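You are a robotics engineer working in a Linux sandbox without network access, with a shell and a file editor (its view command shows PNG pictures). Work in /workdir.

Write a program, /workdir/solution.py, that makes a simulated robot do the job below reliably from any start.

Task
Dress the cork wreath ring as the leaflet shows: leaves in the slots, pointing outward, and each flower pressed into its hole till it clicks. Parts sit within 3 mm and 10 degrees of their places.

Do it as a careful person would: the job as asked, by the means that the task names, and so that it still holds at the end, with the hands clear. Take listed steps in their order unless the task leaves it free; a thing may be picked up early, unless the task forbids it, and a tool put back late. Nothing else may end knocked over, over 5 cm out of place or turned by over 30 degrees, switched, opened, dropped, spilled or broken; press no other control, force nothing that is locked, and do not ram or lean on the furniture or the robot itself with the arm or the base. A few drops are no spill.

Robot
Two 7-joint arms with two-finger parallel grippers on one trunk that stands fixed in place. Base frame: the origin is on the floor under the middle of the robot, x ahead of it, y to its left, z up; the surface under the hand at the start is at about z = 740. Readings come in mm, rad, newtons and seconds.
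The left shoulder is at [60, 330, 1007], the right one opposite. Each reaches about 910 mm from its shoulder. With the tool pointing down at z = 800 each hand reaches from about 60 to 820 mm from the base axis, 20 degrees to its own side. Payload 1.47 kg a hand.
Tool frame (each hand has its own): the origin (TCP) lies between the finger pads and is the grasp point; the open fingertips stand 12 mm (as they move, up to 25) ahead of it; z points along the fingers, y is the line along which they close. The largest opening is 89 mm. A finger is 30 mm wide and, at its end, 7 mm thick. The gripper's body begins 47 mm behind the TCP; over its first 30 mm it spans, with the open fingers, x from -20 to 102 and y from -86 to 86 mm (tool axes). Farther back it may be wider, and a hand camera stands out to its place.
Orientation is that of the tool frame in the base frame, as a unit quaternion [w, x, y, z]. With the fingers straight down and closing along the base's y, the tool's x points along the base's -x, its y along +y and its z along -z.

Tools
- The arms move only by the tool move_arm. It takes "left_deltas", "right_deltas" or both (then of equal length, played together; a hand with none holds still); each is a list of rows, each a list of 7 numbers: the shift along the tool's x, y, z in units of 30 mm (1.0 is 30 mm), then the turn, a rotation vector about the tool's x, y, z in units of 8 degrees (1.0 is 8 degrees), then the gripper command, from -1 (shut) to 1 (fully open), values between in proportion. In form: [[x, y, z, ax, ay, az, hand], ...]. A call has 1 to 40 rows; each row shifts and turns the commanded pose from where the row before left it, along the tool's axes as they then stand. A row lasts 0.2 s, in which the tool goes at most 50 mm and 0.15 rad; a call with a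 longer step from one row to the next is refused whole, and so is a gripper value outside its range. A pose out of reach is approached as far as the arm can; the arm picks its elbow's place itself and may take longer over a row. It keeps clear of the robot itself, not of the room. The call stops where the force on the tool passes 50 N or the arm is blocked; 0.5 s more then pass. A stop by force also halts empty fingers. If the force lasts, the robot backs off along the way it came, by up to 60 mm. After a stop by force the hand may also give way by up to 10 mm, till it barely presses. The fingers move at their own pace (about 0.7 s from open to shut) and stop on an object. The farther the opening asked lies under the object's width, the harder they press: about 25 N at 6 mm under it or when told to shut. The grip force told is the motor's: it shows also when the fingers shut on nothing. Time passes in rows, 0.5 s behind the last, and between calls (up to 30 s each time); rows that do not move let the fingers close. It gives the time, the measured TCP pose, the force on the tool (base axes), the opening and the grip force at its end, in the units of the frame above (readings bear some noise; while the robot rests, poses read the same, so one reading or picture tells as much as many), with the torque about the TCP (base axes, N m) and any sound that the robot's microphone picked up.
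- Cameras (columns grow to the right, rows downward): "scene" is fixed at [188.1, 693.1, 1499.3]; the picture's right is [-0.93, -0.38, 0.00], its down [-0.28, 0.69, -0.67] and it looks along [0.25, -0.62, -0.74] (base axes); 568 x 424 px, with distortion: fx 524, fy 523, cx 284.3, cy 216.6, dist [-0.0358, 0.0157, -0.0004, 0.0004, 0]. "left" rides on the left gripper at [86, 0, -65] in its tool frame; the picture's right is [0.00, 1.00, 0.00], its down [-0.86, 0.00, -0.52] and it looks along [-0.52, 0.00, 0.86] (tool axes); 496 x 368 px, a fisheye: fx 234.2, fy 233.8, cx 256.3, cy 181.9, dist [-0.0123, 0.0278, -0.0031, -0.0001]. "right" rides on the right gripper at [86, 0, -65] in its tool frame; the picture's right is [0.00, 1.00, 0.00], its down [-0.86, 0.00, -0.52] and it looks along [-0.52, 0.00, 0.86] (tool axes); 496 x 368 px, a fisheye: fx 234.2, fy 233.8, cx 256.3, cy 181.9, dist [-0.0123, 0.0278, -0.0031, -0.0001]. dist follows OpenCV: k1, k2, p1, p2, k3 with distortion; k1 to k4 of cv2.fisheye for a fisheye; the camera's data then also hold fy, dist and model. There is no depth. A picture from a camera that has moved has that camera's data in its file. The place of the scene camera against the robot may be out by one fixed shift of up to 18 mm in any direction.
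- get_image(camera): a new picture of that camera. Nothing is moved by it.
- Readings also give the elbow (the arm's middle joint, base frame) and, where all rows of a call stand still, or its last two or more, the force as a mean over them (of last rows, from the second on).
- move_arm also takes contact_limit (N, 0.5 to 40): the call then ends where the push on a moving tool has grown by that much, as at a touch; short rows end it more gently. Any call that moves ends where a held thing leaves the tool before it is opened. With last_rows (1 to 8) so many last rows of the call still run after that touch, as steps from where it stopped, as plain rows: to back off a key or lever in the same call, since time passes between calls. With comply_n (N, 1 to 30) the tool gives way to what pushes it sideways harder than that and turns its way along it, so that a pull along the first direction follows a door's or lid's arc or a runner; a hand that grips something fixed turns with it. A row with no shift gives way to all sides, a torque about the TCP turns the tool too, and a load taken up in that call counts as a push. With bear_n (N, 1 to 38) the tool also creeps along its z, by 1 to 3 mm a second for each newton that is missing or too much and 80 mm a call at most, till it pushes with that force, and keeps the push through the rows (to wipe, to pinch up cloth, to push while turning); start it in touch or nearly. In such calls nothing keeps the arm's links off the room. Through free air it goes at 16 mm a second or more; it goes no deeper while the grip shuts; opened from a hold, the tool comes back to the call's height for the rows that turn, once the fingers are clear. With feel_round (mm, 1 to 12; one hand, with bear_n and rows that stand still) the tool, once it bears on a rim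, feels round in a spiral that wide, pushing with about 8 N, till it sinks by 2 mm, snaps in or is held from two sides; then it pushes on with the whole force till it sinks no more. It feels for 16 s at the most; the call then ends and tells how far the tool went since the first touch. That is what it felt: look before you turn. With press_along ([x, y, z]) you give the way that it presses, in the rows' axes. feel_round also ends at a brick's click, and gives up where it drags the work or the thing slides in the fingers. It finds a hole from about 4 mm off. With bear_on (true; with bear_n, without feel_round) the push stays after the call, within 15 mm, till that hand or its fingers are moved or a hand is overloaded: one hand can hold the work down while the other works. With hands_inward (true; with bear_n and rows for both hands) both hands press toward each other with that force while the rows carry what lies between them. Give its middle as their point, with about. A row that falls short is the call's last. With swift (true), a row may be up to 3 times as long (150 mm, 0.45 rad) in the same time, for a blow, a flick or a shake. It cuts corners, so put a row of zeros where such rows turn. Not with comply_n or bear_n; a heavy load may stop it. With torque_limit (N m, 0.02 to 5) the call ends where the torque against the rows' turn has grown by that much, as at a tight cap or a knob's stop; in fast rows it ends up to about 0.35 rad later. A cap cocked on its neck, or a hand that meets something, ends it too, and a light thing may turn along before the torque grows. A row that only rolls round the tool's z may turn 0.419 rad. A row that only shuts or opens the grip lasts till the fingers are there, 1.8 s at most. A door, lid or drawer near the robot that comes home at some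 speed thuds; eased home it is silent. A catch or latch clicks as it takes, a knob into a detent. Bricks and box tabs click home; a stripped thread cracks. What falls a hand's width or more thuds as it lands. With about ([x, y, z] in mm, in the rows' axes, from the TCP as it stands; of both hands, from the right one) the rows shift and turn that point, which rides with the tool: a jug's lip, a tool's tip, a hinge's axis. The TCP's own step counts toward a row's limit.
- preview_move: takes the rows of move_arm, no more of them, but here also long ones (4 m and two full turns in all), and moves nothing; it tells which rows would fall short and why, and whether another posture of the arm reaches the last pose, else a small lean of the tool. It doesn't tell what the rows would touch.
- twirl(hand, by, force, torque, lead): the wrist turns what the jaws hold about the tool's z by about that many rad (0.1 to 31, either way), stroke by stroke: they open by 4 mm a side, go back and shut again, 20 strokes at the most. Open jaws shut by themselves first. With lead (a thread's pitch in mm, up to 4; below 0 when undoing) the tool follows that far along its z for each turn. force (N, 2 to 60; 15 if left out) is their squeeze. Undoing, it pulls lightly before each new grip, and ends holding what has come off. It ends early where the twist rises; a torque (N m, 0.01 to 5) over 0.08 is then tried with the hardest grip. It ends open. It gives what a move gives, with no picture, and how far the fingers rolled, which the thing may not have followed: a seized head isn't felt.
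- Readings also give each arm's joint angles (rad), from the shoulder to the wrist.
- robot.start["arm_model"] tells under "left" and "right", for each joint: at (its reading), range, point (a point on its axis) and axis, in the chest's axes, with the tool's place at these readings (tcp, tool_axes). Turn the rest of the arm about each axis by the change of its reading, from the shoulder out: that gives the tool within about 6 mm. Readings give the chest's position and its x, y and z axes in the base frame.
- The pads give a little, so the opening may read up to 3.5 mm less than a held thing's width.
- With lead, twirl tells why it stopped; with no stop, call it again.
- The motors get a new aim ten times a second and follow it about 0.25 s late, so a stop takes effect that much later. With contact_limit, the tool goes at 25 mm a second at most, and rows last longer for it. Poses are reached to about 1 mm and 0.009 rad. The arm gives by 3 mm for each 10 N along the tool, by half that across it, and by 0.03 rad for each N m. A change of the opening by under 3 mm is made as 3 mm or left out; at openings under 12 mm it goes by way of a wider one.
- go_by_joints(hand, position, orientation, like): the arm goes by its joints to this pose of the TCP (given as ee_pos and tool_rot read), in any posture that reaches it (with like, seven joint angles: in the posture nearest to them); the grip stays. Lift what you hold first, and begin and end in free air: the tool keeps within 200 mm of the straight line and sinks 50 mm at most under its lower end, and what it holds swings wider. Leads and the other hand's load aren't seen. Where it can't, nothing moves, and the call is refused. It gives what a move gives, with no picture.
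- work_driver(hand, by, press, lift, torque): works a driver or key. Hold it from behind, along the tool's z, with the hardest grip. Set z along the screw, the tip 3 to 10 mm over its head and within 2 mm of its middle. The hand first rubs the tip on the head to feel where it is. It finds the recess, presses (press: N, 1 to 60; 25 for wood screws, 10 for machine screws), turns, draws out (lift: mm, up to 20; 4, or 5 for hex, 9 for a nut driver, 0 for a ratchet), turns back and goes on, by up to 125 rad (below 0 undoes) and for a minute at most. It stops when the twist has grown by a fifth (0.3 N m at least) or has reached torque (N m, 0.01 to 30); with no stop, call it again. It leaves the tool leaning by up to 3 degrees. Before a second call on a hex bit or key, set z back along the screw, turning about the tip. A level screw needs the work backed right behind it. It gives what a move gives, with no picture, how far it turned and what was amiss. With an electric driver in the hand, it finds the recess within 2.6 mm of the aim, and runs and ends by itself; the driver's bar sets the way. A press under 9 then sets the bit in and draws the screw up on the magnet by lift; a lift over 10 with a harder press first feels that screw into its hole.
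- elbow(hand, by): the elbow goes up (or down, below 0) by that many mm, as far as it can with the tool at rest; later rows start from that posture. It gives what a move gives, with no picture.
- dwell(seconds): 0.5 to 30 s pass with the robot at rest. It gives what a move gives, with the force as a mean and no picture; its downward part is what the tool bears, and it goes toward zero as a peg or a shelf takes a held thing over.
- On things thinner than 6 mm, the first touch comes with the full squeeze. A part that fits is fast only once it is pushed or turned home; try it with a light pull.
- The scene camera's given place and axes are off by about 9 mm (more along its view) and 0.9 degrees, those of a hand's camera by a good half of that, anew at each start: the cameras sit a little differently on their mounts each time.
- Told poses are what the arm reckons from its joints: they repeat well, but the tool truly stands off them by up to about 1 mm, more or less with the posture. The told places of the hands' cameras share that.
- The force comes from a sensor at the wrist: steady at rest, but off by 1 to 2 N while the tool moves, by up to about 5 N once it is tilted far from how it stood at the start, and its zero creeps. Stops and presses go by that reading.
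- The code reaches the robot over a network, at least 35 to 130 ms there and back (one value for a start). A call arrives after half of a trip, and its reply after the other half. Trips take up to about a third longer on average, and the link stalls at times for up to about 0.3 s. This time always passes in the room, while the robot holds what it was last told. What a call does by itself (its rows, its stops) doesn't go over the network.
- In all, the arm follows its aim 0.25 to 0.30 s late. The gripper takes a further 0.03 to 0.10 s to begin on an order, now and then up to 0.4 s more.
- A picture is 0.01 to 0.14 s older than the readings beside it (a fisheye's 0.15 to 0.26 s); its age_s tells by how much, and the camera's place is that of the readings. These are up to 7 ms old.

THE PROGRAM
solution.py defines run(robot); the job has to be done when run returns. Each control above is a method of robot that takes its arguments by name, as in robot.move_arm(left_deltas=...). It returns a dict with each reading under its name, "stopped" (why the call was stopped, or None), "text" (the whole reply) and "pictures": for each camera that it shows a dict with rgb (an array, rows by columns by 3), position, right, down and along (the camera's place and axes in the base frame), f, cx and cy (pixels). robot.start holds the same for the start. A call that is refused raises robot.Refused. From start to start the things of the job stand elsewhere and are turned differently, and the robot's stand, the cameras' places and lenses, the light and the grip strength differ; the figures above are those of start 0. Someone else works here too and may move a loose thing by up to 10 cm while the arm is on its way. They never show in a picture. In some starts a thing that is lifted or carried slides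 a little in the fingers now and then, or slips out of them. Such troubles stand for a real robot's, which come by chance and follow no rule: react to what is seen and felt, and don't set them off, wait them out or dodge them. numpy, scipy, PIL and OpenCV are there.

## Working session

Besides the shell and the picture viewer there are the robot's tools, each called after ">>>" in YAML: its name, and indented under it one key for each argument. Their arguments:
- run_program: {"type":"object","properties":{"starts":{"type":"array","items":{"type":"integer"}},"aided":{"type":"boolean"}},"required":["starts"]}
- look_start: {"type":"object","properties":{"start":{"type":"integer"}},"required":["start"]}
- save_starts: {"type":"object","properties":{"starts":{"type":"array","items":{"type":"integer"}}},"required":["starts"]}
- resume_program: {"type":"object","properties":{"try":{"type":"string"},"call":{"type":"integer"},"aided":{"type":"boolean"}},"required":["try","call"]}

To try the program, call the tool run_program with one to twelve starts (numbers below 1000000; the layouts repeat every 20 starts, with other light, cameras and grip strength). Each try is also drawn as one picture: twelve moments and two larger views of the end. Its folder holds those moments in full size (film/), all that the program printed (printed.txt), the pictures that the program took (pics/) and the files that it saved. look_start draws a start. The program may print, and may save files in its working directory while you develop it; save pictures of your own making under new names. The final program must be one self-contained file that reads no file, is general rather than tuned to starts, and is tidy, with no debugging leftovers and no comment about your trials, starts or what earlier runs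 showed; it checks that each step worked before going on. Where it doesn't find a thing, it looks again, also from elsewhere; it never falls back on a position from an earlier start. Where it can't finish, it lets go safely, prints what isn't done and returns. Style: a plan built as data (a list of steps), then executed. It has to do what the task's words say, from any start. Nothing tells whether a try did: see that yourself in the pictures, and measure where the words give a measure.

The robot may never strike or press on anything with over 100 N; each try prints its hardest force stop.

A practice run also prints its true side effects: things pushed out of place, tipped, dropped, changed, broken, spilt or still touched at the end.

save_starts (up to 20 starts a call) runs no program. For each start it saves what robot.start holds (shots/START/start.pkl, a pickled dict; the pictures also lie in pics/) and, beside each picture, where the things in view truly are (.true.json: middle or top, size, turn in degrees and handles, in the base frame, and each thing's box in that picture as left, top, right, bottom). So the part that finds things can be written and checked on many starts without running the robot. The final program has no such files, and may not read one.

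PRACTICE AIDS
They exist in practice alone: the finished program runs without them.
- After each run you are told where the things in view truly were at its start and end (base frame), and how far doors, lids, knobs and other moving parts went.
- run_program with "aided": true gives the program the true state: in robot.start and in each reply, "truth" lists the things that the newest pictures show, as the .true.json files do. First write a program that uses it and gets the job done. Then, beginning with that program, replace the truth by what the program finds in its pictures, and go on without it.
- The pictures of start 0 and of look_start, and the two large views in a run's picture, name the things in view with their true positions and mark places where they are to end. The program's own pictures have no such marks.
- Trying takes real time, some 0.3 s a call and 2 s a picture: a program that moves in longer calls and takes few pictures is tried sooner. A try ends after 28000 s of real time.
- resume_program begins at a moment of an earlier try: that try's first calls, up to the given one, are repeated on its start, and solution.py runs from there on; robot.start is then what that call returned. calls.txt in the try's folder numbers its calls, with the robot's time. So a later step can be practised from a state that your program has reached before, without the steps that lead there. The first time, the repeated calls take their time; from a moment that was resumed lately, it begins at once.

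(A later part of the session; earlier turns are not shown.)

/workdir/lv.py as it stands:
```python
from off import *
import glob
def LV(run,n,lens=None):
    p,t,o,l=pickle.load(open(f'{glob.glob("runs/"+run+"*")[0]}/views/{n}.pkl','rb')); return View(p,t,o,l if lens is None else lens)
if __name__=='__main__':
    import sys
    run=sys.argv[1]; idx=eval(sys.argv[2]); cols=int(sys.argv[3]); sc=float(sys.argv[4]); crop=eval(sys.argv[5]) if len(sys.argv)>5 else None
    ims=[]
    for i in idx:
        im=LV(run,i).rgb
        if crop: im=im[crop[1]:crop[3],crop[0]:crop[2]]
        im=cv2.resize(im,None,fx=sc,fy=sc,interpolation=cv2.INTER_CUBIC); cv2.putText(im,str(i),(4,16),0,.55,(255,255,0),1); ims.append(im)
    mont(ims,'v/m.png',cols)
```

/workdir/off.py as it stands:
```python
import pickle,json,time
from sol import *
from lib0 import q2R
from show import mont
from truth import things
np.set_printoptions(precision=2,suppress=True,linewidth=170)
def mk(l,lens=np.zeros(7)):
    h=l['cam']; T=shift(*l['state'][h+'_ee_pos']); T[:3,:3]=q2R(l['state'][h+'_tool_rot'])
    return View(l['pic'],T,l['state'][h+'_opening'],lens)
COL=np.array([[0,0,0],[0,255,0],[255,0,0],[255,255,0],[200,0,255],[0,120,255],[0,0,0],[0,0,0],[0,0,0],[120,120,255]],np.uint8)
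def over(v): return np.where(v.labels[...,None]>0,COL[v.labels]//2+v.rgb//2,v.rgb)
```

>>> run_program:
  starts: [32,34,36,37,20,28,22,35,23,30,21,31]
  aided: true

```text
start 32: the program ran to its end; ended at 1213 s after 773 calls; force stops 0; side effects: none; picture: runs/019_start32/film.png
truly, at the start (base frame, mm): cork wreath ring middle [563.0, -22.0, 757.0], turned 57.0 degrees; leaf pick middle [449.0, 351.0, 759.0], turned 7.0 degrees; leaf pick middle [465.0, 243.0, 759.0], turned -90.0 degrees; leaf pick middle [525.0, 350.0, 759.0], turned -90.0 degrees; leaf pick middle [718.0, 390.0, 747.0], turned 44.0 degrees; leaf pick middle [585.0, 350.0, 759.0], turned -90.0 degrees; leaf pick middle [585.0, 243.0, 759.0], turned -90.0 degrees; leaf pick middle [645.0, 350.0, 759.0], turned -90.0 degrees; leaf pick middle [645.0, 243.0, 759.0], turned -90.0 degrees; paper rose middle [655.0, -475.0, 765.0], turned 27.0 degrees; paper poppy middle [654.0, -270.0, 769.0], turned -51.0 degrees; paper dahlia middle [502.0, -342.0, 769.0], turned -11.0 degrees; paper poppy middle [577.0, -343.0, 769.0], turned 173.0 degrees; paper rose middle [504.0, -267.0, 769.0], turned 69.0 degrees; paper dahlia middle [411.0, -321.0, 765.0], turned -6.0 degrees; paper poppy middle [466.0, -503.0, 765.0], turned 77.0 degrees
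truly, at the end (base frame, mm): cork wreath ring middle [551.0, -26.0, 757.0], turned 57.0 degrees; leaf pick middle [473.0, -143.0, 765.0], turned -124.0 degrees; leaf pick middle [628.0, 91.0, 765.0], turned 57.0 degrees; leaf pick middle [463.0, 84.0, 765.0], turned 128.0 degrees; leaf pick middle [419.0, -76.0, 765.0], turned -160.0 degrees; leaf pick middle [557.0, -166.0, 765.0], turned -87.0 degrees; leaf pick middle [544.0, 114.0, 765.0], turned 94.0 degrees; leaf pick middle [415.0, 11.0, 765.0], turned 165.0 degrees; leaf pick middle [682.0, 23.0, 765.0], turned 20.0 degrees; paper rose middle [470.0, 27.0, 775.0], turned 51.0 degrees; paper poppy middle [626.0, 34.0, 775.0], turned 11.0 degrees; paper dahlia middle [525.0, -120.0, 775.0], turned -40.0 degrees; paper poppy middle [516.0, 65.0, 775.0], turned 2.0 degrees; paper rose middle [585.0, -117.0, 775.0], turned -40.0 degrees; paper dahlia middle [454.0, -31.0, 775.0], turned 89.0 degrees; paper poppy middle [475.0, -87.0, 775.0], turned 45.0 degrees
The wreath is dressed.

start 34: the program ran to its end; ended at 2058 s after 1363 calls; force stops 0; side effects: pressed on wallx- with the arm or base; picture: runs/019_start34/film.png
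truly, at the start (base frame, mm): cork wreath ring middle [439.0, 124.0, 757.0], turned 174.0 degrees; leaf pick middle [357.0, 492.0, 759.0], turned -92.0 degrees; leaf pick middle [353.0, 385.0, 759.0], turned -92.0 degrees; leaf pick middle [314.0, 579.0, 747.0], turned 166.0 degrees; leaf pick middle [413.0, 383.0, 759.0], turned -92.0 degrees; leaf pick middle [477.0, 487.0, 759.0], turned -92.0 degrees; leaf pick middle [473.0, 380.0, 759.0], turned -92.0 degrees; leaf pick middle [575.0, 573.0, 747.0], turned 133.0 degrees; leaf pick middle [600.0, 425.0, 751.0], turned 104.0 degrees; paper rose middle [346.0, -247.0, 765.0], turned 86.0 degrees; paper poppy middle [554.0, -107.0, 769.0], turned -53.0 degrees; paper dahlia middle [393.0, -355.0, 765.0], turned -55.0 degrees; paper poppy middle [474.0, -343.0, 765.0], turned -31.0 degrees; paper rose middle [404.0, -100.0, 769.0], turned 67.0 degrees; paper dahlia middle [476.0, -178.0, 769.0], turned 107.0 degrees; paper poppy middle [311.0, -174.0, 765.0], turned -31.0 degrees
truly, at the end (base frame, mm): cork wreath ring middle [425.0, 103.0, 757.0], turned 174.0 degrees; leaf pick middle [564.0, 88.0, 765.0], turned -5.0 degrees; leaf pick middle [547.0, 173.0, 765.0], turned 30.0 degrees; leaf pick middle [302.0, 33.0, 765.0], turned -150.0 degrees; leaf pick middle [321.0, 198.0, 765.0], turned 137.0 degrees; leaf pick middle [285.0, 119.0, 765.0], turned 174.0 degrees; leaf pick middle [529.0, 9.0, 765.0], turned -41.0 degrees; leaf pick middle [453.0, -34.0, 765.0], turned -78.0 degrees; leaf pick middle [396.0, -4.0, 777.0], turned 167.0 degrees; paper rose middle [443.0, 69.0, 769.0], turned -151.0 degrees; paper poppy middle [513.0, 63.0, 775.0], turned 174.0 degrees; paper dahlia middle [330.0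, 83.0, 775.0], turned 58.0 degrees; paper poppy middle [336.0, 143.0, 775.0], turned 46.0 degrees; paper rose middle [377.0, 187.0, 775.0], turned -122.0 degrees; paper dahlia middle [520.0, 122.0, 775.0], turned -20.0 degrees; paper poppy middle [359.0, 31.0, 775.0], turned 88.0 degrees
put: the right arm did not get through: stopped in row 4 (right hand): the arm was blocked; the commanded pose is now the measured one
put: the right arm did not get through: stopped in row 4 (right hand): the arm was blocked; the commanded pose is now the measured one
put: the right arm did not get through: stopped in row 4 (right hand): the arm was blocked; the commanded pose is now the measured one
put: the right arm did not get through: stopped in row 4 (right hand): the arm was blocked; the commanded pose is now the measured one
put: hole 5 and the rose could not be lined up
put: hole 5 and the rose could not be lined up
put: hole 5 and the rose could not be lined up
put: hole 5 and the rose could not be lined up
Not done: leaf in slot 4, rose in hole 5

start 36: the program ran to its end; ended at 1258 s after 858 calls; force stops 0; side effects: none; picture: runs/019_start36/film.png
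truly, at the start (base frame, mm): cork wreath ring middle [491.0, -34.0, 757.0], turned -19.0 degrees; leaf pick middle [407.0, 339.0, 759.0], turned -90.0 degrees; leaf pick middle [406.0, 232.0, 759.0], turned -90.0 degrees; leaf pick middle [654.0, 335.0, 747.0], turned -103.0 degrees; leaf pick middle [452.0, 451.0, 747.0], turned 98.0 degrees; leaf pick middle [527.0, 339.0, 759.0], turned -90.0 degrees; leaf pick middle [526.0, 232.0, 759.0], turned -90.0 degrees; leaf pick middle [587.0, 338.0, 759.0], turned -90.0 degrees; leaf pick middle [616.0, 255.0, 754.0], turned -137.0 degrees; paper rose middle [367.0, -386.0, 756.0], turned 98.0 degrees; paper poppy middle [575.0, -261.0, 769.0], turned -50.0 degrees; paper dahlia middle [634.0, -419.0, 756.0], turned 79.0 degrees; paper poppy middle [500.0, -411.0, 769.0], turned 30.0 degrees; paper rose middle [367.0, -315.0, 756.0], turned 30.0 degrees; paper dahlia middle [500.0, -336.0, 769.0], turned 110.0 degrees; paper poppy middle [619.0, -511.0, 765.0], turned 179.0 degrees
truly, at the end (base frame, mm): cork wreath ring middle [494.0, -29.0, 757.0], turned -19.0 degrees; leaf pick middle [497.0, 111.0, 765.0], turned 89.0 degrees; leaf pick middle [414.0, 86.0, 765.0], turned 125.0 degrees; leaf pick middle [362.0, 16.0, 765.0], turned 160.0 degrees; leaf pick middle [360.0, -71.0, 765.0], turned -163.0 degrees; leaf pick middle [627.0, -74.0, 765.0], turned -19.0 degrees; leaf pick middle [628.0, 12.0, 765.0], turned 17.0 degrees; leaf pick middle [579.0, 83.0, 765.0], turned 52.0 degrees; leaf pick middle [575.0, -143.0, 765.0], turned -55.0 degrees; paper rose middle [523.0, -122.0, 775.0], turned 112.0 degrees; paper poppy middle [572.0, -87.0, 775.0], turned -22.0 degrees; paper dahlia middle [397.0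, -27.0, 775.0], turned -7.0 degrees; paper poppy middle [574.0, 27.0, 775.0], turned 145.0 degrees; paper rose middle [415.0, -85.0, 775.0], turned 150.0 degrees; paper dahlia middle [591.0, -30.0, 775.0], turned -171.0 degrees; paper poppy middle [417.0, 29.0, 775.0], turned -73.0 degrees
The wreath is dressed.

start 37: the program ran to its end; ended at 1813 s after 1270 calls; force stops 0; side effects: none; picture: runs/019_start37/film.png
truly, at the start (base frame, mm): cork wreath ring middle [580.0, 50.0, 757.0], turned 161.0 degrees; leaf pick middle [455.0, 424.0, 759.0], turned -85.0 degrees; leaf pick middle [466.0, 318.0, 759.0], turned -85.0 degrees; leaf pick middle [521.0, 527.0, 747.0], turned 2.0 degrees; leaf pick middle [400.0, 329.0, 753.0], turned 80.0 degrees; leaf pick middle [575.0, 436.0, 759.0], turned -85.0 degrees; leaf pick middle [585.0, 329.0, 759.0], turned -85.0 degrees; leaf pick middle [662.0, 474.0, 754.0], turned -137.0 degrees; leaf pick middle [645.0, 335.0, 759.0], turned -85.0 degrees; paper rose middle [446.0, -383.0, 756.0], turned 170.0 degrees; paper poppy middle [688.0, -166.0, 756.0], turned -151.0 degrees; paper dahlia middle [480.0, -250.0, 769.0], turned -10.0 degrees; paper poppy middle [551.0, -395.0, 765.0], turned 126.0 degrees; paper rose middle [480.0, -175.0, 769.0], turned 70.0 degrees; paper dahlia middle [555.0, -250.0, 769.0], turned 110.0 degrees; paper poppy middle [689.0, -356.0, 756.0], turned -155.0 degrees
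truly, at the end (base frame, mm): cork wreath ring middle [497.0, 35.0, 757.0], turned 160.0 degrees; leaf pick middle [578.0, -80.0, 765.0], turned -54.0 degrees; leaf pick middle [418.0, 150.0, 765.0], turned 125.0 degrees; leaf pick middle [495.0, -106.0, 765.0], turned -88.0 degrees; leaf pick middle [413.0, -77.0, 765.0], turned -126.0 degrees; leaf pick middle [363.0, -6.0, 765.0], turned -163.0 degrees; leaf pick middle [630.0, -11.0, 765.0], turned -18.0 degrees; leaf pick middle [365.0, 81.0, 765.0], turned 160.0 degrees; leaf pick middle [632.0, 75.0, 765.0], turned 17.0 degrees; paper rose middle [465.0, -57.0, 775.0], turned 45.0 degrees; paper poppy middle [688.0, -166.0, 756.0], turned -151.0 degrees; paper dahlia middle [525.0, -58.0, 775.0], turned -18.0 degrees; paper poppy middle [574.0, -24.0, 775.0], turned 10.0 degrees; paper rose middle [470.0, 128.0, 775.0], turned -157.0 degrees; paper dahlia middle [594.0, 32.0, 775.0], turned 14.0 degrees; paper poppy middle [690.0, -356.0, 756.0], turned -153.0 degrees
put: the left arm did not get through: stopped in row 5 (left hand): the held thing left the tool; the commanded pose is now the measured one
put: the poppy is no longer where it was
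put: the poppy is no longer where it was
put: the poppy is no longer where it was
put: the poppy is no longer where it was
put: the poppy is no longer where it was
put: the poppy is no longer where it was
put: the fingers did not shut on the poppy as they should
put: the poppy is no longer where it was
Not done: poppy in hole 2, poppy in hole 4

start 20: the program ran to its end; ended at 1361 s after 898 calls; force stops 0; side effects: none; picture: runs/019_start20/film.png
truly, at the start (base frame, mm): cork wreath ring middle [405.0, -29.0, 757.0], turned -19.0 degrees; leaf pick middle [315.0, 350.0, 759.0], turned -90.0 degrees; leaf pick middle [293.0, 219.0, 759.0], turned -46.0 degrees; leaf pick middle [517.0, 406.0, 754.0], turned -70.0 degrees; leaf pick middle [375.0, 243.0, 759.0], turned -90.0 degrees; leaf pick middle [435.0, 350.0, 759.0], turned -90.0 degrees; leaf pick middle [435.0, 243.0, 759.0], turned -90.0 degrees; leaf pick middle [568.0, 266.0, 751.0], turned -89.0 degrees; leaf pick middle [510.0, 233.0, 759.0], turned -177.0 degrees; paper rose middle [276.0, -360.0, 765.0], turned 29.0 degrees; paper poppy middle [538.0, -252.0, 756.0], turned 81.0 degrees; paper dahlia middle [387.0, -512.0, 765.0], turned 149.0 degrees; paper poppy middle [273.0, -518.0, 765.0], turned -143.0 degrees; paper rose middle [273.0, -258.0, 756.0], turned -140.0 degrees; paper dahlia middle [405.0, -350.0, 769.0], turned 110.0 degrees; paper poppy middle [480.0, -425.0, 769.0], turned 150.0 degrees
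truly, at the end (base frame, mm): cork wreath ring middle [408.0, -26.0, 757.0], turned -19.0 degrees; leaf pick middle [542.0, 15.0, 765.0], turned 17.0 degrees; leaf pick middle [489.0, -140.0, 765.0], turned -55.0 degrees; leaf pick middle [328.0, 89.0, 765.0], turned 125.0 degrees; leaf pick middle [541.0, -71.0, 765.0], turned -19.0 degrees; leaf pick middle [492.0, 87.0, 765.0], turned 53.0 degrees; leaf pick middle [410.0, 115.0, 765.0], turned 90.0 degrees; leaf pick middle [274.0, -67.0, 765.0], turned -162.0 degrees; leaf pick middle [275.0, 20.0, 765.0], turned 161.0 degrees; paper rose middle [437.0, -118.0, 775.0], turned 51.0 degrees; paper poppy middle [331.0, 33.0, 775.0], turned -43.0 degrees; paper dahlia middle [311.0, -24.0, 775.0], turned -83.0 degrees; paper poppy middle [486.0, -84.0, 775.0], turned -56.0 degrees; paper rose middle [329.0, -81.0, 775.0], turned 1.0 degrees; paper dahlia middle [505.0, -27.0, 775.0], turned -124.0 degrees; paper poppy middle [487.0, 30.0, 775.0], turned -79.0 degrees
The wreath is dressed.

start 28: the program ran to its end; ended at 1254 s after 839 calls; force stops 0; side effects: none; picture: runs/019_start28/film.png
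truly, at the start (base frame, mm): cork wreath ring middle [458.0, 57.0, 757.0], turned 9.0 degrees; leaf pick middle [320.0, 434.0, 759.0], turned -91.0 degrees; leaf pick middle [318.0, 327.0, 759.0], turned -91.0 degrees; leaf pick middle [508.0, 525.0, 747.0], turned -2.0 degrees; leaf pick middle [361.0, 523.0, 747.0], turned -20.0 degrees; leaf pick middle [440.0, 432.0, 759.0], turned -91.0 degrees; leaf pick middle [438.0, 325.0, 759.0], turned -91.0 degrees; leaf pick middle [500.0, 431.0, 759.0], turned -91.0 degrees; leaf pick middle [498.0, 324.0, 759.0], turned -91.0 degrees; paper rose middle [359.0, -357.0, 765.0], turned 21.0 degrees; paper poppy middle [499.0, -167.0, 769.0], turned -55.0 degrees; paper dahlia middle [520.0, -408.0, 765.0], turned -80.0 degrees; paper poppy middle [255.0, -298.0, 765.0], turned 111.0 degrees; paper rose middle [350.0, -153.0, 769.0], turned 65.0 degrees; paper dahlia middle [417.0, -235.0, 769.0], turned 105.0 degrees; paper poppy middle [485.0, -316.0, 769.0], turned 145.0 degrees
truly, at the end (base frame, mm): cork wreath ring middle [456.0, 59.0, 757.0], turned 10.0 degrees; leaf pick middle [476.0, 198.0, 765.0], turned 82.0 degrees; leaf pick middle [330.0, 121.0, 765.0], turned 154.0 degrees; leaf pick middle [358.0, -41.0, 765.0], turned -134.0 degrees; leaf pick middle [318.0, 35.0, 765.0], turned -170.0 degrees; leaf pick middle [594.0, 83.0, 765.0], turned 9.0 degrees; leaf pick middle [554.0, 159.0, 765.0], turned 46.0 degrees; leaf pick middle [390.0, 184.0, 765.0], turned 119.0 degrees; leaf pick middle [581.0, -3.0, 765.0], turned -26.0 degrees; paper rose middle [413.0, -28.0, 775.0], turned -16.0 degrees; paper poppy middle [552.0, 45.0, 775.0], turned -160.0 degrees; paper dahlia middle [370.0, 14.0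, 775.0], turned 92.0 degrees; paper poppy middle [360.0, 73.0, 775.0], turned -172.0 degrees; paper rose middle [525.0, -8.0, 775.0], turned 71.0 degrees; paper dahlia middle [387.0, 127.0, 775.0], turned 146.0 degrees; paper poppy middle [499.0, 146.0, 775.0], turned -73.0 degrees
The wreath is dressed.

start 22: the program ran to its end; ended at 1117 s after 748 calls; force stops 0; side effects: none; picture: runs/019_start22/film.png
truly, at the start (base frame, mm): cork wreath ring middle [574.0, 136.0, 757.0], turned -175.0 degrees; leaf pick middle [398.0, 481.0, 759.0], turned -86.0 degrees; leaf pick middle [406.0, 374.0, 759.0], turned -86.0 degrees; leaf pick middle [670.0, 549.0, 747.0], turned 23.0 degrees; leaf pick middle [466.0, 378.0, 759.0], turned -86.0 degrees; leaf pick middle [518.0, 489.0, 759.0], turned -86.0 degrees; leaf pick middle [525.0, 382.0, 759.0], turned -86.0 degrees; leaf pick middle [578.0, 493.0, 759.0], turned -86.0 degrees; leaf pick middle [585.0, 386.0, 759.0], turned -86.0 degrees; paper rose middle [405.0, -349.0, 765.0], turned 47.0 degrees; paper poppy middle [400.0, -257.0, 765.0], turned -2.0 degrees; paper dahlia middle [444.0, -178.0, 769.0], turned -7.0 degrees; paper poppy middle [522.0, -250.0, 769.0], turned 33.0 degrees; paper rose middle [368.0, -96.0, 765.0], turned -155.0 degrees; paper dahlia middle [519.0, -175.0, 769.0], turned 113.0 degrees; paper poppy middle [510.0, -358.0, 765.0], turned -141.0 degrees
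truly, at the end (base frame, mm): cork wreath ring middle [464.0, 93.0, 757.0], turned -176.0 degrees; leaf pick middle [430.0, -43.0, 765.0], turned -102.0 degrees; leaf pick middle [323.0, 85.0, 765.0], turned -177.0 degrees; leaf pick middle [356.0, 3.0, 765.0], turned -140.0 degrees; leaf pick middle [583.0, 20.0, 765.0], turned -29.0 degrees; leaf pick middle [517.0, -36.0, 765.0], turned -65.0 degrees; leaf pick middle [604.0, 103.0, 765.0], turned 4.0 degrees; leaf pick middle [346.0, 169.0, 765.0], turned 146.0 degrees; leaf pick middle [572.0, 183.0, 765.0], turned 39.0 degrees; paper rose middle [402.0, 168.0, 775.0], turned -105.0 degrees; paper poppy middle [412.0, 11.0, 775.0], turned -59.0 degrees; paper dahlia middle [374.0, 57.0, 775.0], turned 100.0 degrees; paper poppy middle [558.0, 69.0, 775.0], turned -61.0 degrees; paper rose middle [470.0, -3.0, 775.0], turned 168.0 degrees; paper dahlia middle [554.0, 129.0, 775.0], turned -7.0 degrees; paper poppy middle [370.0, 117.0, 775.0], turned -53.0 degrees
The wreath is dressed.

start 35: the program ran to its end; ended at 1314 s after 865 calls; force stops 0; side effects: none; picture: runs/019_start35/film.png
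truly, at the start (base frame, mm): cork wreath ring middle [536.0, -79.0, 757.0], turned 24.0 degrees; leaf pick middle [415.0, 300.0, 759.0], turned -90.0 degrees; leaf pick middle [330.0, 153.0, 751.0], turned -109.0 degrees; leaf pick middle [355.0, 381.0, 747.0], turned 150.0 degrees; leaf pick middle [355.0, 273.0, 747.0], turned -122.0 degrees; leaf pick middle [535.0, 300.0, 759.0], turned -90.0 degrees; leaf pick middle [535.0, 193.0, 759.0], turned -90.0 degrees; leaf pick middle [595.0, 300.0, 759.0], turned -90.0 degrees; leaf pick middle [624.0, 160.0, 754.0], turned 146.0 degrees; paper rose middle [414.0, -568.0, 765.0], turned 139.0 degrees; paper poppy middle [580.0, -325.0, 769.0], turned -50.0 degrees; paper dahlia middle [372.0, -489.0, 756.0], turned 125.0 degrees; paper poppy middle [588.0, -565.0, 765.0], turned -4.0 degrees; paper rose middle [430.0, -325.0, 769.0], turned 70.0 degrees; paper dahlia middle [505.0, -400.0, 769.0], turned 110.0 degrees; paper poppy middle [580.0, -475.0, 769.0], turned 150.0 degrees
truly, at the end (base frame, mm): cork wreath ring middle [511.0, -45.0, 757.0], turned 25.0 degrees; leaf pick middle [639.0, 13.0, 765.0], turned 24.0 degrees; leaf pick middle [383.0, -105.0, 765.0], turned -154.0 degrees; leaf pick middle [442.0, -168.0, 765.0], turned -119.0 degrees; leaf pick middle [373.0, -18.0, 765.0], turned 169.0 degrees; leaf pick middle [649.0, -73.0, 765.0], turned -11.0 degrees; leaf pick middle [580.0, 77.0, 765.0], turned 60.0 degrees; leaf pick middle [494.0, 94.0, 765.0], turned 97.0 degrees; leaf pick middle [416.0, 58.0, 765.0], turned 133.0 degrees; paper rose middle [492.0, -141.0, 775.0], turned 147.0 degrees; paper poppy middle [530.0, 50.0, 775.0], turned -50.0 degrees; paper dahlia middle [440.0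, -111.0, 775.0], turned 77.0 degrees; paper poppy middle [415.0, -57.0, 775.0], turned 131.0 degrees; paper rose middle [596.0, -93.0, 775.0], turned 123.0 degrees; paper dahlia middle [582.0, 20.0, 775.0], turned 89.0 degrees; paper poppy middle [607.0, -34.0, 775.0], turned -109.0 degrees
The wreath is dressed.

start 23: the program ran to its end; ended at 1335 s after 909 calls; force stops 0; side effects: none; picture: runs/019_start23/film.png
truly, at the start (base frame, mm): cork wreath ring middle [456.0, -20.0, 757.0], turned 24.0 degrees; leaf pick middle [365.0, 350.0, 759.0], turned -90.0 degrees; leaf pick middle [365.0, 243.0, 759.0], turned -90.0 degrees; leaf pick middle [425.0, 389.0, 759.0], turned -48.0 degrees; leaf pick middle [298.0, 330.0, 747.0], turned -128.0 degrees; leaf pick middle [485.0, 350.0, 759.0], turned -90.0 degrees; leaf pick middle [485.0, 243.0, 759.0], turned -90.0 degrees; leaf pick middle [574.0, 315.0, 754.0], turned 154.0 degrees; leaf pick middle [545.0, 243.0, 759.0], turned -90.0 degrees; paper rose middle [311.0, -491.0, 765.0], turned -87.0 degrees; paper poppy middle [583.0, -359.0, 756.0], turned 29.0 degrees; paper dahlia middle [321.0, -405.0, 756.0], turned -117.0 degrees; paper poppy middle [455.0, -425.0, 769.0], turned 30.0 degrees; paper rose middle [380.0, -275.0, 769.0], turned 70.0 degrees; paper dahlia middle [402.0, -509.0, 765.0], turned -103.0 degrees; paper poppy middle [530.0, -425.0, 769.0], turned 150.0 degrees
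truly, at the end (base frame, mm): cork wreath ring middle [459.0, -17.0, 757.0], turned 24.0 degrees; leaf pick middle [596.0, -47.0, 765.0], turned -12.0 degrees; leaf pick middle [365.0, 87.0, 765.0], turned 132.0 degrees; leaf pick middle [321.0, 12.0, 765.0], turned 168.0 degrees; leaf pick middle [330.0, -75.0, 765.0], turned -156.0 degrees; leaf pick middle [444.0, 122.0, 765.0], turned 96.0 degrees; leaf pick middle [586.0, 40.0, 765.0], turned 24.0 degrees; leaf pick middle [389.0, -139.0, 765.0], turned -120.0 degrees; leaf pick middle [528.0, 104.0, 765.0], turned 60.0 degrees; paper rose middle [419.0, 71.0, 775.0], turned -23.0 degrees; paper poppy middle [362.0, -27.0, 775.0], turned -3.0 degrees; paper dahlia middle [386.0, -82.0, 775.0], turned 166.0 degrees; paper poppy middle [479.0, 78.0, 775.0], turned 44.0 degrees; paper rose middle [542.0, -66.0, 775.0], turned 104.0 degrees; paper dahlia middle [375.0, 31.0, 775.0], turned -67.0 degrees; paper poppy middle [555.0, -7.0, 775.0], turned -109.0 degrees
put: the dahlia is no longer where it was
The wreath is dressed.

start 30: the program ran to its end; ended at 1318 s after 907 calls; force stops 0; side effects: none; picture: runs/019_start30/film.png
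truly, at the start (base frame, mm): cork wreath ring middle [511.0, 22.0, 757.0], turned -171.0 degrees; leaf pick middle [400.0, 397.0, 759.0], turned 6.0 degrees; leaf pick middle [415.0, 293.0, 759.0], turned -90.0 degrees; leaf pick middle [423.0, 499.0, 747.0], turned 43.0 degrees; leaf pick middle [475.0, 293.0, 759.0], turned -90.0 degrees; leaf pick middle [535.0, 400.0, 759.0], turned -90.0 degrees; leaf pick middle [535.0, 293.0, 759.0], turned -90.0 degrees; leaf pick middle [632.0, 415.0, 754.0], turned -107.0 degrees; leaf pick middle [610.0, 281.0, 759.0], turned 166.0 degrees; paper rose middle [358.0, -345.0, 765.0], turned -109.0 degrees; paper poppy middle [638.0, -203.0, 756.0], turned -102.0 degrees; paper dahlia middle [380.0, -466.0, 765.0], turned -130.0 degrees; paper poppy middle [463.0, -467.0, 765.0], turned 48.0 degrees; paper rose middle [355.0, -250.0, 765.0], turned 161.0 degrees; paper dahlia middle [505.0, -300.0, 769.0], turned 110.0 degrees; paper poppy middle [582.0, -443.0, 765.0], turned 89.0 degrees
truly, at the end (base frame, mm): cork wreath ring middle [508.0, 24.0, 757.0], turned -173.0 degrees; leaf pick middle [611.0, 119.0, 765.0], turned 43.0 degrees; leaf pick middle [647.0, 40.0, 765.0], turned 7.0 degrees; leaf pick middle [405.0, -71.0, 765.0], turned -137.0 degrees; leaf pick middle [386.0, 94.0, 765.0], turned 151.0 degrees; leaf pick middle [567.0, -103.0, 765.0], turned -65.0 degrees; leaf pick middle [630.0, -45.0, 765.0], turned -29.0 degrees; leaf pick middle [369.0, 8.0, 765.0], turned -173.0 degrees; leaf pick middle [481.0, -114.0, 765.0], turned -101.0 degrees; paper rose middle [443.0, 96.0, 775.0], turned -53.0 degrees; paper poppy middle [638.0, -203.0, 756.0], turned -102.0 degrees; paper dahlia middle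 [420.0, -16.0, 775.0], turned 24.0 degrees; paper poppy middle [413.0, 44.0, 775.0], turned 160.0 degrees; paper rose middle [519.0, -72.0, 775.0], turned 142.0 degrees; paper dahlia middle [596.0, 64.0, 775.0], turned 53.0 degrees; paper poppy middle [603.0, 5.0, 775.0], turned 13.0 degrees
put: the poppy is no longer where it was
put: the poppy is no longer where it was
put: the poppy is no longer where it was
put: the poppy is no longer where it was
Not done: poppy in hole 4

start 21: the program ran to its end; ended at 1246 s after 861 calls; force stops 0; side effects: none; picture: runs/019_start21/film.png
truly, at the start (base frame, mm): cork wreath ring middle [413.0, 34.0, 757.0], turned -97.0 degrees; leaf pick middle [296.0, 386.0, 759.0], turned 25.0 degrees; leaf pick middle [309.0, 282.0, 759.0], turned -92.0 degrees; leaf pick middle [264.0, 483.0, 747.0], turned 159.0 degrees; leaf pick middle [553.0, 467.0, 747.0], turned 7.0 degrees; leaf pick middle [433.0, 384.0, 759.0], turned -92.0 degrees; leaf pick middle [429.0, 278.0, 759.0], turned -92.0 degrees; leaf pick middle [493.0, 382.0, 759.0], turned -92.0 degrees; leaf pick middle [489.0, 275.0, 759.0], turned -92.0 degrees; paper rose middle [286.0, -466.0, 765.0], turned 82.0 degrees; paper poppy middle [496.0, -198.0, 769.0], turned -42.0 degrees; paper dahlia middle [385.0, -446.0, 765.0], turned -87.0 degrees; paper poppy middle [442.0, -356.0, 769.0], turned 38.0 degrees; paper rose middle [293.0, -373.0, 762.0], turned 97.0 degrees; paper dahlia middle [432.0, -282.0, 769.0], turned 118.0 degrees; paper poppy middle [476.0, -443.0, 765.0], turned -75.0 degrees
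truly, at the end (base frame, mm): cork wreath ring middle [415.0, 38.0, 757.0], turned -97.0 degrees; leaf pick middle [483.0, -85.0, 765.0], turned -62.0 degrees; leaf pick middle [346.0, 161.0, 765.0], turned 119.0 degrees; leaf pick middle [319.0, -65.0, 765.0], turned -133.0 degrees; leaf pick middle [398.0, -101.0, 765.0], turned -97.0 degrees; leaf pick middle [431.0, 178.0, 765.0], turned 83.0 degrees; leaf pick middle [542.0, -21.0, 765.0], turned -25.0 degrees; leaf pick middle [552.0, 65.0, 765.0], turned 11.0 degrees; leaf pick middle [510.0, 141.0, 765.0], turned 47.0 degrees; paper rose middle [511.0, 26.0, 775.0], turned -176.0 degrees; paper poppy middle [486.0, -28.0, 775.0], turned -20.0 degrees; paper dahlia middle [433.0, -57.0, 775.0], turned -72.0 degrees; paper poppy middle [455.0, 126.0, 775.0], turned 24.0 degrees; paper rose middle [330.0, -9.0, 775.0], turned -96.0 degrees; paper dahlia middle [396.0, 133.0, 775.0], turned 139.0 degrees; paper poppy middle [374.0, -50.0, 775.0], turned -95.0 degrees
The wreath is dressed.

start 31: the program ran to its end; ended at 1466 s after 957 calls; force stops 0; side effects: none; picture: runs/019_start31/film.png
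truly, at the start (base frame, mm): cork wreath ring middle [454.0, 134.0, 757.0], turned -87.0 degrees; leaf pick middle [309.0, 494.0, 759.0], turned -92.0 degrees; leaf pick middle [306.0, 387.0, 759.0], turned -92.0 degrees; leaf pick middle [524.0, 575.0, 747.0], turned -6.0 degrees; leaf pick middle [428.0, 558.0, 747.0], turned 10.0 degrees; leaf pick middle [429.0, 490.0, 759.0], turned -92.0 degrees; leaf pick middle [426.0, 383.0, 759.0], turned -92.0 degrees; leaf pick middle [489.0, 489.0, 759.0], turned -92.0 degrees; leaf pick middle [486.0, 382.0, 759.0], turned -92.0 degrees; paper rose middle [394.0, -343.0, 765.0], turned 81.0 degrees; paper poppy middle [480.0, -125.0, 769.0], turned -50.0 degrees; paper dahlia middle [271.0, -209.0, 756.0], turned -76.0 degrees; paper poppy middle [255.0, -288.0, 765.0], turned -177.0 degrees; paper rose middle [319.0, -333.0, 756.0], turned 173.0 degrees; paper dahlia middle [405.0, -200.0, 769.0], turned 110.0 degrees; paper poppy middle [488.0, -340.0, 765.0], turned 72.0 degrees
truly, at the end (base frame, mm): cork wreath ring middle [440.0, 115.0, 757.0], turned -87.0 degrees; leaf pick middle [516.0, 234.0, 765.0], turned 58.0 degrees; leaf pick middle [575.0, 80.0, 765.0], turned -14.0 degrees; leaf pick middle [447.0, -25.0, 765.0], turned -86.0 degrees; leaf pick middle [528.0, 7.0, 765.0], turned -50.0 degrees; leaf pick middle [364.0, -3.0, 765.0], turned -122.0 degrees; leaf pick middle [433.0, 256.0, 765.0], turned 93.0 degrees; leaf pick middle [352.0, 224.0, 765.0], turned 129.0 degrees; leaf pick middle [570.0, 166.0, 765.0], turned 22.0 degrees; paper rose middle [358.0, 168.0, 775.0], turned -52.0 degrees; paper poppy middle [465.0, 209.0, 775.0], turned 76.0 degrees; paper dahlia middle [475.0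, 25.0, 775.0], turned -71.0 degrees; paper poppy middle [521.0, 63.0, 775.0], turned 70.0 degrees; paper rose middle [364.0, 54.0, 775.0], turned -146.0 degrees; paper dahlia middle [405.0, 206.0, 775.0], turned -73.0 degrees; paper poppy middle [415.0, 22.0, 775.0], turned -11.0 degrees
put: the poppy is no longer where it was
The wreath is dressed.
```

```bash
cd /workdir; ls runs/019*/exc.txt; grep -v "  push\|board\|calib" runs/019_start34/log.txt | sed -n '/p6[0-9] check/,$p' | cut -c1-200 | head -50; cat runs/019_start34/elbow.txt | head -20; grep -v snap runs/019_start34/stops.txt | cut -c1-150; for d in runs/019_*; do echo $d $(sort -k3 -t' ' -n $d/elbow.txt 2>/dev/null| grep -v "^0s" | head -1); done
```

```text
560s p66 check [1.7 -0.1 0.0] [0.0 -0.0 1.4] 1.00
561s p66 detour [344.6 69.8 870.0] [696.6 383.7 870.0]
575s p69 part leaf [604.7 401.4 753.2] 172.80 -0.01 104.55 0.95 None
583s p70 still 0.85 [-7.1 -1.0 104.5] 0.42
588s p70 grip 2.80 [0.5 -0.1 0.4] [0.2 0.2 -0.3]
604s p70 TROUBLE put the right arm did not get through: stopped in row 4 (right hand): the arm was blocked; the commanded pose is now the measured one 
627s p70 laid [470.0 490.0 761.7] 172.00 30.00 -1.35
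639s p71 ring [439.1 126.7] 84.10
688s p81 loose ((l [468.0 490.0] 0) (r [345.0 -250.0] 0) (r [552.0 -180.0] 0) (r [405.0 -100.0] 0) (p [555.0 -105.0] 0) (p [475.0 -348.0] 0) (p [302.0 -178.0] 0) (p [680.0 698.0] 0) (p [625.0 678.0] 0
707s p84 part leaf [489.6 503.9 772.0] 172.30 -0.03 -149.91 0.92 None
714s p85 still 0.91 [2.5 -7.3 -150.0] 0.04
718s p85 grip 2.80 [0.5 -0.2 0.3] [-0.2 0.0 -0.3]
744s p85 TROUBLE put the right arm did not get through: stopped in row 4 (right hand): the arm was blocked; the commanded pose is now the measured one 
766s p85 laid [470.0 490.0 761.7] 172.00 30.00 -1.13
779s p86 ring [439.2 126.6] 84.08
820s p94 loose ((l [468.0 488.0] 0) (r [345.0 -250.0] 0) (r [550.0 -182.0] 0) (r [402.0 -100.0] 0) (p [472.0 -345.0] 0) (p [555.0 -108.0] 0) (p [300.0 -175.0] 0) (p [680.0 700.0] 0) (p [630.0 680.0] 0
837s p97 part leaf [489.9 502.5 771.8] 172.08 -0.03 -150.04 0.92 None
844s p98 still 0.91 [2.6 -7.5 -150.1] 0.04
848s p98 grip 2.80 [0.1 0.1 0.0] [-0.3 0.3 0.5]
872s p98 TROUBLE put the right arm did not get through: stopped in row 4 (right hand): the arm was blocked; the commanded pose is now the measured one 
895s p98 laid [470.0 490.0 761.7] 172.00 30.00 -1.28
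907s p99 ring [439.2 126.4] 84.14
957s p109 loose ((l [465.0 488.0] 0) (l [872.0 240.0] 0) (r [345.0 -248.0] 0) (r [550.0 -182.0] 0) (r [402.0 -100.0] 0) (p [555.0 -105.0] 0) (p [475.0 -345.0] 0) (p [302.0 -178.0] 0) (p [685.0 700.0] 
976s p112 part leaf [489.3 502.8 772.1] 172.33 -0.00 -149.90 0.93 None
981s p113 still 0.91 [3.7 -6.7 -149.9] 0.04
985s p113 grip 2.80 [-0.2 -0.5 0.3] [0.0 -0.4 -0.1]
1010s p113 TROUBLE put the right arm did not get through: stopped in row 4 (right hand): the arm was blocked; the commanded pose is now the measured one 
1020s p114 ring [439.2 126.5] 84.11
1049s p119 part rose [550.0 -182.8 758.0] 0.04 0.00 -53.69 0.97 (0.23 [9.0 15.6 150.0])
1066s p119 drag [-16.5 -24.1] [-28.9 -42.3] [0.8 1.9 0.7]
1072s p120 ring [424.3 104.3] 85.59
1083s p123 part rose [550.1 -181.8 758.3] 0.02 -0.00 161.59 0.97 (0.31 [12.7 12.7 135.0])
1089s p124 still 0.96 [12.7 12.7 135.0] 0.31
1093s p124 grip 44.40 [0.0 -0.4 0.1] [-0.3 0.2 0.0]
1109s p125 held [-0.3 0.2 0.0] [0.0 2.0 -0.0]
1109s p125 try hole 9 0
1120s p126 held [-0.8 -0.6 -0.0] [-0.0 0.0 -0.0]
1120s p126 try hole 9 1
1145s p129 part rose [403.7 -99.5 758.4] 0.04 0.00 -141.56 0.96 (0.02 [-9.0 15.6 -150.0])
1150s p130 still 0.96 [-9.0 15.6 -150.0] 0.02
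1155s p130 grip 44.40 [-0.3 -0.5 0.6] [0.2 0.3 0.4]
1178s p131 held [-0.6 1.6 0.0] [0.0 3.0 0.0]
1178s p131 try hole 1 0
1202s p134 part rose [345.8 -247.3 754.0] 0.05 -0.00 16.39 0.96 (0.01 [-4.6 17.3 -165.0])
1209s p135 still 0.98 [-4.6 17.3 -165.0] 0.01
1213s p135 grip 43.90 [-0.1 -0.1 -0.1] [0.2 0.0 -0.2]
1227s p136 held [-0.1 -0.1 0.0] [-0.0 2.0 -0.0]
1227s p136 UNSEEN True False
1229s p137 held [-0.2 0.2 0.0] [-0.0 -0.0 -0.0]
1229s p137 UNSEEN True False
603s [-76.0 -461.2 1237.0] [391.4 -226.0 1085.2]
604s [-94.8 -461.1 1224.9] [373.7 -285.4 1142.1]
635s [-94.8 -461.1 1224.9] [373.3 -285.5 1142.0]
742s [-72.0 -460.0 1240.1] [389.6 -223.4 1070.2]
744s [-92.9 -460.0 1227.2] [373.6 -287.1 1132.6]
775s [-92.0 -460.1 1226.9] [373.8 -286.7 1132.5]
870s [-71.0 -462.8 1238.9] [395.6 -226.1 1081.9]
872s [-90.0 -462.0 1227.0] [379.9 -280.0 1133.6]
903s [-91.0 -462.2 1227.1] [379.3 -279.6 1133.1]
1007s [-78.0 -462.1 1234.9] [393.3 -227.8 1087.0]
1010s [-99.1 -447.9 1229.8] [373.0 -287.7 1146.4]
1034s [-99.1 -447.9 1229.8] [373.0 -287.6 1146.3]
1201s [-75.0 -447.1 1244.8] [318.4 -361.4 870.0]
1202s [-74.0 -447.1 1246.0] [318.8 -360.6 870.1]
1204s [-74.0 -447.1 1246.0] [318.8 -360.6 870.1]
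603s stopped (right hand): the arm was blocked (forearm on something outside); the commanded pose is now the measured one | ['the right forearm leant 
604s stopped in row 4 (right hand): the arm was blocked; the commanded pose is now the measured one | ['the right forearm leant on something, up to 23
742s stopped (right hand): the arm was blocked (forearm on something outside); the commanded pose is now the measured one | ['the right forearm leant 
744s stopped in row 4 (right hand): the arm was blocked; the commanded pose is now the measured one | ['the right forearm leant on something, up to 27
870s stopped (right hand): the arm was blocked; the commanded pose is now the measured one | ['the right forearm leant on something, up to 180 N', 'ha
872s stopped in row 4 (right hand): the arm was blocked; the commanded pose is now the measured one | ['the right forearm leant on something, up to 18
1007s stopped (right hand): the arm was blocked (forearm on something outside); the commanded pose is now the measured one | ['the right forearm leant
1010s stopped in row 4 (right hand): the arm was blocked; the commanded pose is now the measured one | ['the right forearm leant on something, up to 4
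runs/019_start20 1209s [-3.9 -507.2 1238.1] [294.8 -233.2 870.2]
runs/019_start21
runs/019_start22
runs/019_start23 796s [-85.7 -458.0 1233.0] [312.5 -376.2 869.6]
runs/019_start28 767s [-51.1 -460.0 1251.1] [293.6 -255.7 869.5]
runs/019_start30
runs/019_start31 808s [-70.9 -457.0 1243.0] [305.7 -311.1 869.9]
runs/019_start32
runs/019_start34 870s [-71.0 -462.8 1238.9] [395.6 -226.1 1081.9]
runs/019_start35 1234s [129.1 -510.0 1234.0] [492.7 -344.0 792.4]
runs/019_start36
runs/019_start37 1749s [-80.1 -476.1 1224.8] [311.8 -359.7 870.1]ls: cannot access 'runs/019*/exc.txt': No such file or directory
```

```bash
cd /workdir && for s in 37 30 31; do echo == $s; grep -B3 "TROUBLE" runs/019_start$s/log.txt | grep "part\|still\|TROUB\|grip" | cut -c1-150 | head -28; done
```

```text
== 37
305s p41 part leaf [571.7 462.2 758.6] 0.38 -0.00 -85.05 0.99 (0.40 [0.3 0.0 -85.0])
311s p42 still 0.96 [0.3 0.0 -85.0] 0.40
315s p42 grip 14.00 [0.4 0.4 0.1] [-0.1 0.0 -0.4]
318s p42 TROUBLE put the left arm did not get through: stopped in row 5 (left hand): the held thing left the tool; the commanded pose is now the measu
1059s p131 part poppy [679.4 -165.3 749.2] 54.42 -0.05 5.60 0.96 None
1070s p134 part poppy [679.9 -354.9 748.5] 54.36 -0.01 1.80 0.94 None
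1075s p135 still 0.41 [-0.0 0.0 -178.2] 0.02
1075s p135 TROUBLE put the poppy is no longer where it was 
1146s p150 part poppy [679.3 -165.2 748.6] 54.23 -0.05 5.69 0.94 None
1158s p153 part poppy [680.1 -355.8 748.2] 54.03 -0.03 3.61 0.89 None
1163s p154 still 0.42 [-0.0 0.0 -176.4] 0.03
1163s p154 TROUBLE put the poppy is no longer where it was 
1240s p171 part poppy [679.4 -165.2 748.4] 54.34 -0.04 5.21 0.96 None
1251s p174 part poppy [680.0 -356.1 747.5] 54.04 -0.04 4.27 0.87 None
1258s p175 still 0.42 [-0.0 0.0 -175.7] 0.03
1258s p175 TROUBLE put the poppy is no longer where it was 
1327s p190 part poppy [679.5 -165.4 748.2] 54.16 -0.04 5.40 0.95 None
1336s p193 part poppy [680.0 -355.9 748.8] 54.09 -0.04 4.78 0.91 None
1341s p194 still 0.43 [-0.0 0.0 -175.2] 0.03
1341s p194 TROUBLE put the poppy is no longer where it was 
1351s p197 part poppy [679.4 -165.1 748.3] 54.45 -0.04 4.61 0.93 None
1356s p198 still 0.45 [-0.0 0.0 -175.4] 0.05
1356s p198 TROUBLE put the poppy is no longer where it was 
1433s p215 part poppy [679.3 -165.2 748.3] 54.23 -0.04 5.29 0.95 None
1443s p218 part poppy [680.0 -355.6 748.9] 54.08 -0.03 3.93 0.90 None
1448s p219 still 0.42 [-0.0 0.0 -176.1] 0.03
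1448s p219 TROUBLE put the poppy is no longer where it was 
1528s p237 part poppy [702.7 -376.1 758.5] 87.82 -0.00 100.97 0.72 None
== 30
900s p105 part poppy [628.4 -203.9 748.7] 54.37 0.03 -3.87 0.96 None
905s p106 still 0.39 [0.0 0.0 176.1] 0.08
905s p106 TROUBLE put the poppy is no longer where it was 
973s p120 part poppy [628.7 -204.6 747.8] 54.40 0.01 -1.65 0.96 None
979s p121 still 0.38 [0.0 0.0 178.3] 0.07
979s p121 TROUBLE put the poppy is no longer where it was 
1037s p133 part poppy [628.9 -204.1 747.4] 54.26 0.02 -2.21 0.95 None
1042s p134 still 0.41 [0.0 0.0 177.8] 0.07
1042s p134 TROUBLE put the poppy is no longer where it was 
1105s p148 part poppy [628.7 -204.3 747.8] 54.25 0.02 -2.40 0.96 None
1110s p149 still 0.40 [0.0 0.0 177.6] 0.07
1110s p149 TROUBLE put the poppy is no longer where it was 
== 31
931s p107 part poppy [487.1 -340.5 754.0] 0.06 -0.00 72.93 0.97 (0.01 [0.0 17.9 180.0])
937s p108 still 0.00 [0.0 17.9 180.0] 0.01
937s p108 TROUBLE put the poppy is no longer where it was 
```

```bash
cd /workdir && grep -v snap runs/019_start34/stops.txt | cut -c1-400 | head -4; awk '$2>586 && $2<612' runs/019_start34/calls.txt | tr '\n' ';'; grep -h "REFUSED\| pass " runs/019*/log.txt | cut -c1-150; cat kin.py; cat tail2.py; python3 lv.py 019_start37 "[133,134,135,198,236,237]" 3 1.0
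```

```text
603s stopped (right hand): the arm was blocked (forearm on something outside); the commanded pose is now the measured one | ['the right forearm leant on something, up to 58 N', 'hardest press of base, trunk or arm so far: 57 N', 'stops so far: 1']
604s stopped in row 4 (right hand): the arm was blocked; the commanded pose is now the measured one | ['the right forearm leant on something, up to 23 N', 'hardest press of base, trunk or arm so far: 57 N', 'stops so far: 2']
742s stopped (right hand): the arm was blocked (forearm on something outside); the commanded pose is now the measured one | ['the right forearm leant on something, up to 211 N', 'hardest press of base, trunk or arm so far: 210 N', 'stops so far: 3']
744s stopped in row 4 (right hand): the arm was blocked; the commanded pose is now the measured one | ['the right forearm leant on something, up to 27 N', 'hardest press of base, trunk or arm so far: 210 N', 'stops so far: 4']
379 586.3 s move_arm;380 587.5 s move_arm;381 589.2 s move_arm;382 590.9 s move_arm;383 592.3 s move_arm;384 593.3 s elbow;385 594.9 s move_arm;386 595.9 s elbow;387 597.5 s move_arm;388 598.5 s elbow;389 599.7 s move_arm;390 602.9 s go_by_joints;391 604.3 s move_arm;392 605.5 s move_arm;393 606.5 s elbow;394 608.3 s move_arm;395 609.2 s elbow;396 610.9 s move_arm;397 611.8 s elbow;628s p76 pass (-0.14 0.13 0.36 2.45 1.73 1.42 0.56) (-0.56 0.09 0.60 2.48 1.57 1.50 -2.56) 2.90 
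655s p79 pass (1.60 -0.38 -1.11 2.28 0.54 0.72 -3.05) (1.02 -0.28 -0.53 2.35 0.79 0.80 2.51) 4.00 
639s p74 pass (0.61 0.36 -0.46 2.17 1.80 1.59 0.66) (-0.27 0.29 0.30 2.21 1.53 1.49 -2.49) 2.70 
633s p84 pass (0.24 0.16 0.04 1.88 0.89 1.05 -0.18) (0.51 0.08 -0.16 1.98 0.93 0.99 2.38) 4.00 
729s p92 pass (1.92 -0.41 -1.45 2.14 0.44 0.76 -3.01) (-0.13 0.14 0.51 1.95 0.86 0.96 0.49) 3.60 
import numpy as np
from scipy.spatial.transform import Rotation as Rot
def rod(a,t):
    K=np.array([[0,-a[2],a[1]],[a[2],0,-a[0]],[-a[1],a[0],0]]); return np.eye(3)+np.sin(t)*K+(1-np.cos(t))*K@K
class Kin:
    def __init__(s,start,h):
        m=start['arm_model'][h]; C=np.array(start['chest axes']).T; c=np.array(start['chest position'])
        s.at=np.array(m['at']); s.lim=np.array(m['range']); s.pt=np.array(m['point'])@C.T+c
        s.ax=np.array(m['axis'])@C.T; s.ax/=np.linalg.norm(s.ax,axis=1)[:,None]
        s.tcp=C@m['tcp']+c; s.R=C@np.array(m['tool_axes']).T
    def fk(s,q):
        R=np.eye(3);t=np.zeros(3);P=[];A=[]
        for i in range(7):
            P.append(R@s.pt[i]+t);A.append(R@s.ax[i])
            r=rod(s.ax[i],q[i]-s.at[i]); t=t+R@(s.pt[i]-r@s.pt[i]); R=R@r
        return R@s.tcp+t,R@s.R,np.array(P),np.array(A)
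    def ik(s,p,R,q0,it=60):
        q=np.array(q0,float)
        for k in range(it):
            pp,RR,P,A=s.fk(q)
            e=np.r_[(p-pp)/300,Rot.from_matrix(R@RR.T).as_rotvec()]
            if np.linalg.norm(e)<1e-3: return q,True
            J=np.vstack([np.cross(A,pp-P).T/300,A.T])
            d=J.T@np.linalg.solve(J@J.T+1e-3*np.eye(6),e)
            d*=min(1,0.3/np.abs(d).max())
            q=np.clip(q+d,s.lim[:,0]+.03,s.lim[:,1]-.03)
        return q,False

def run(robot):
    s=robot.start
    for k in ('left_ee_pos','left_tool_rot','left_force','left_joint angles','left_elbow','right_ee_pos','left_opening'): print(k,np.round(s[k],2).tolist())
    robot.get_image(camera='scene'); robot.get_image(camera='left')
```

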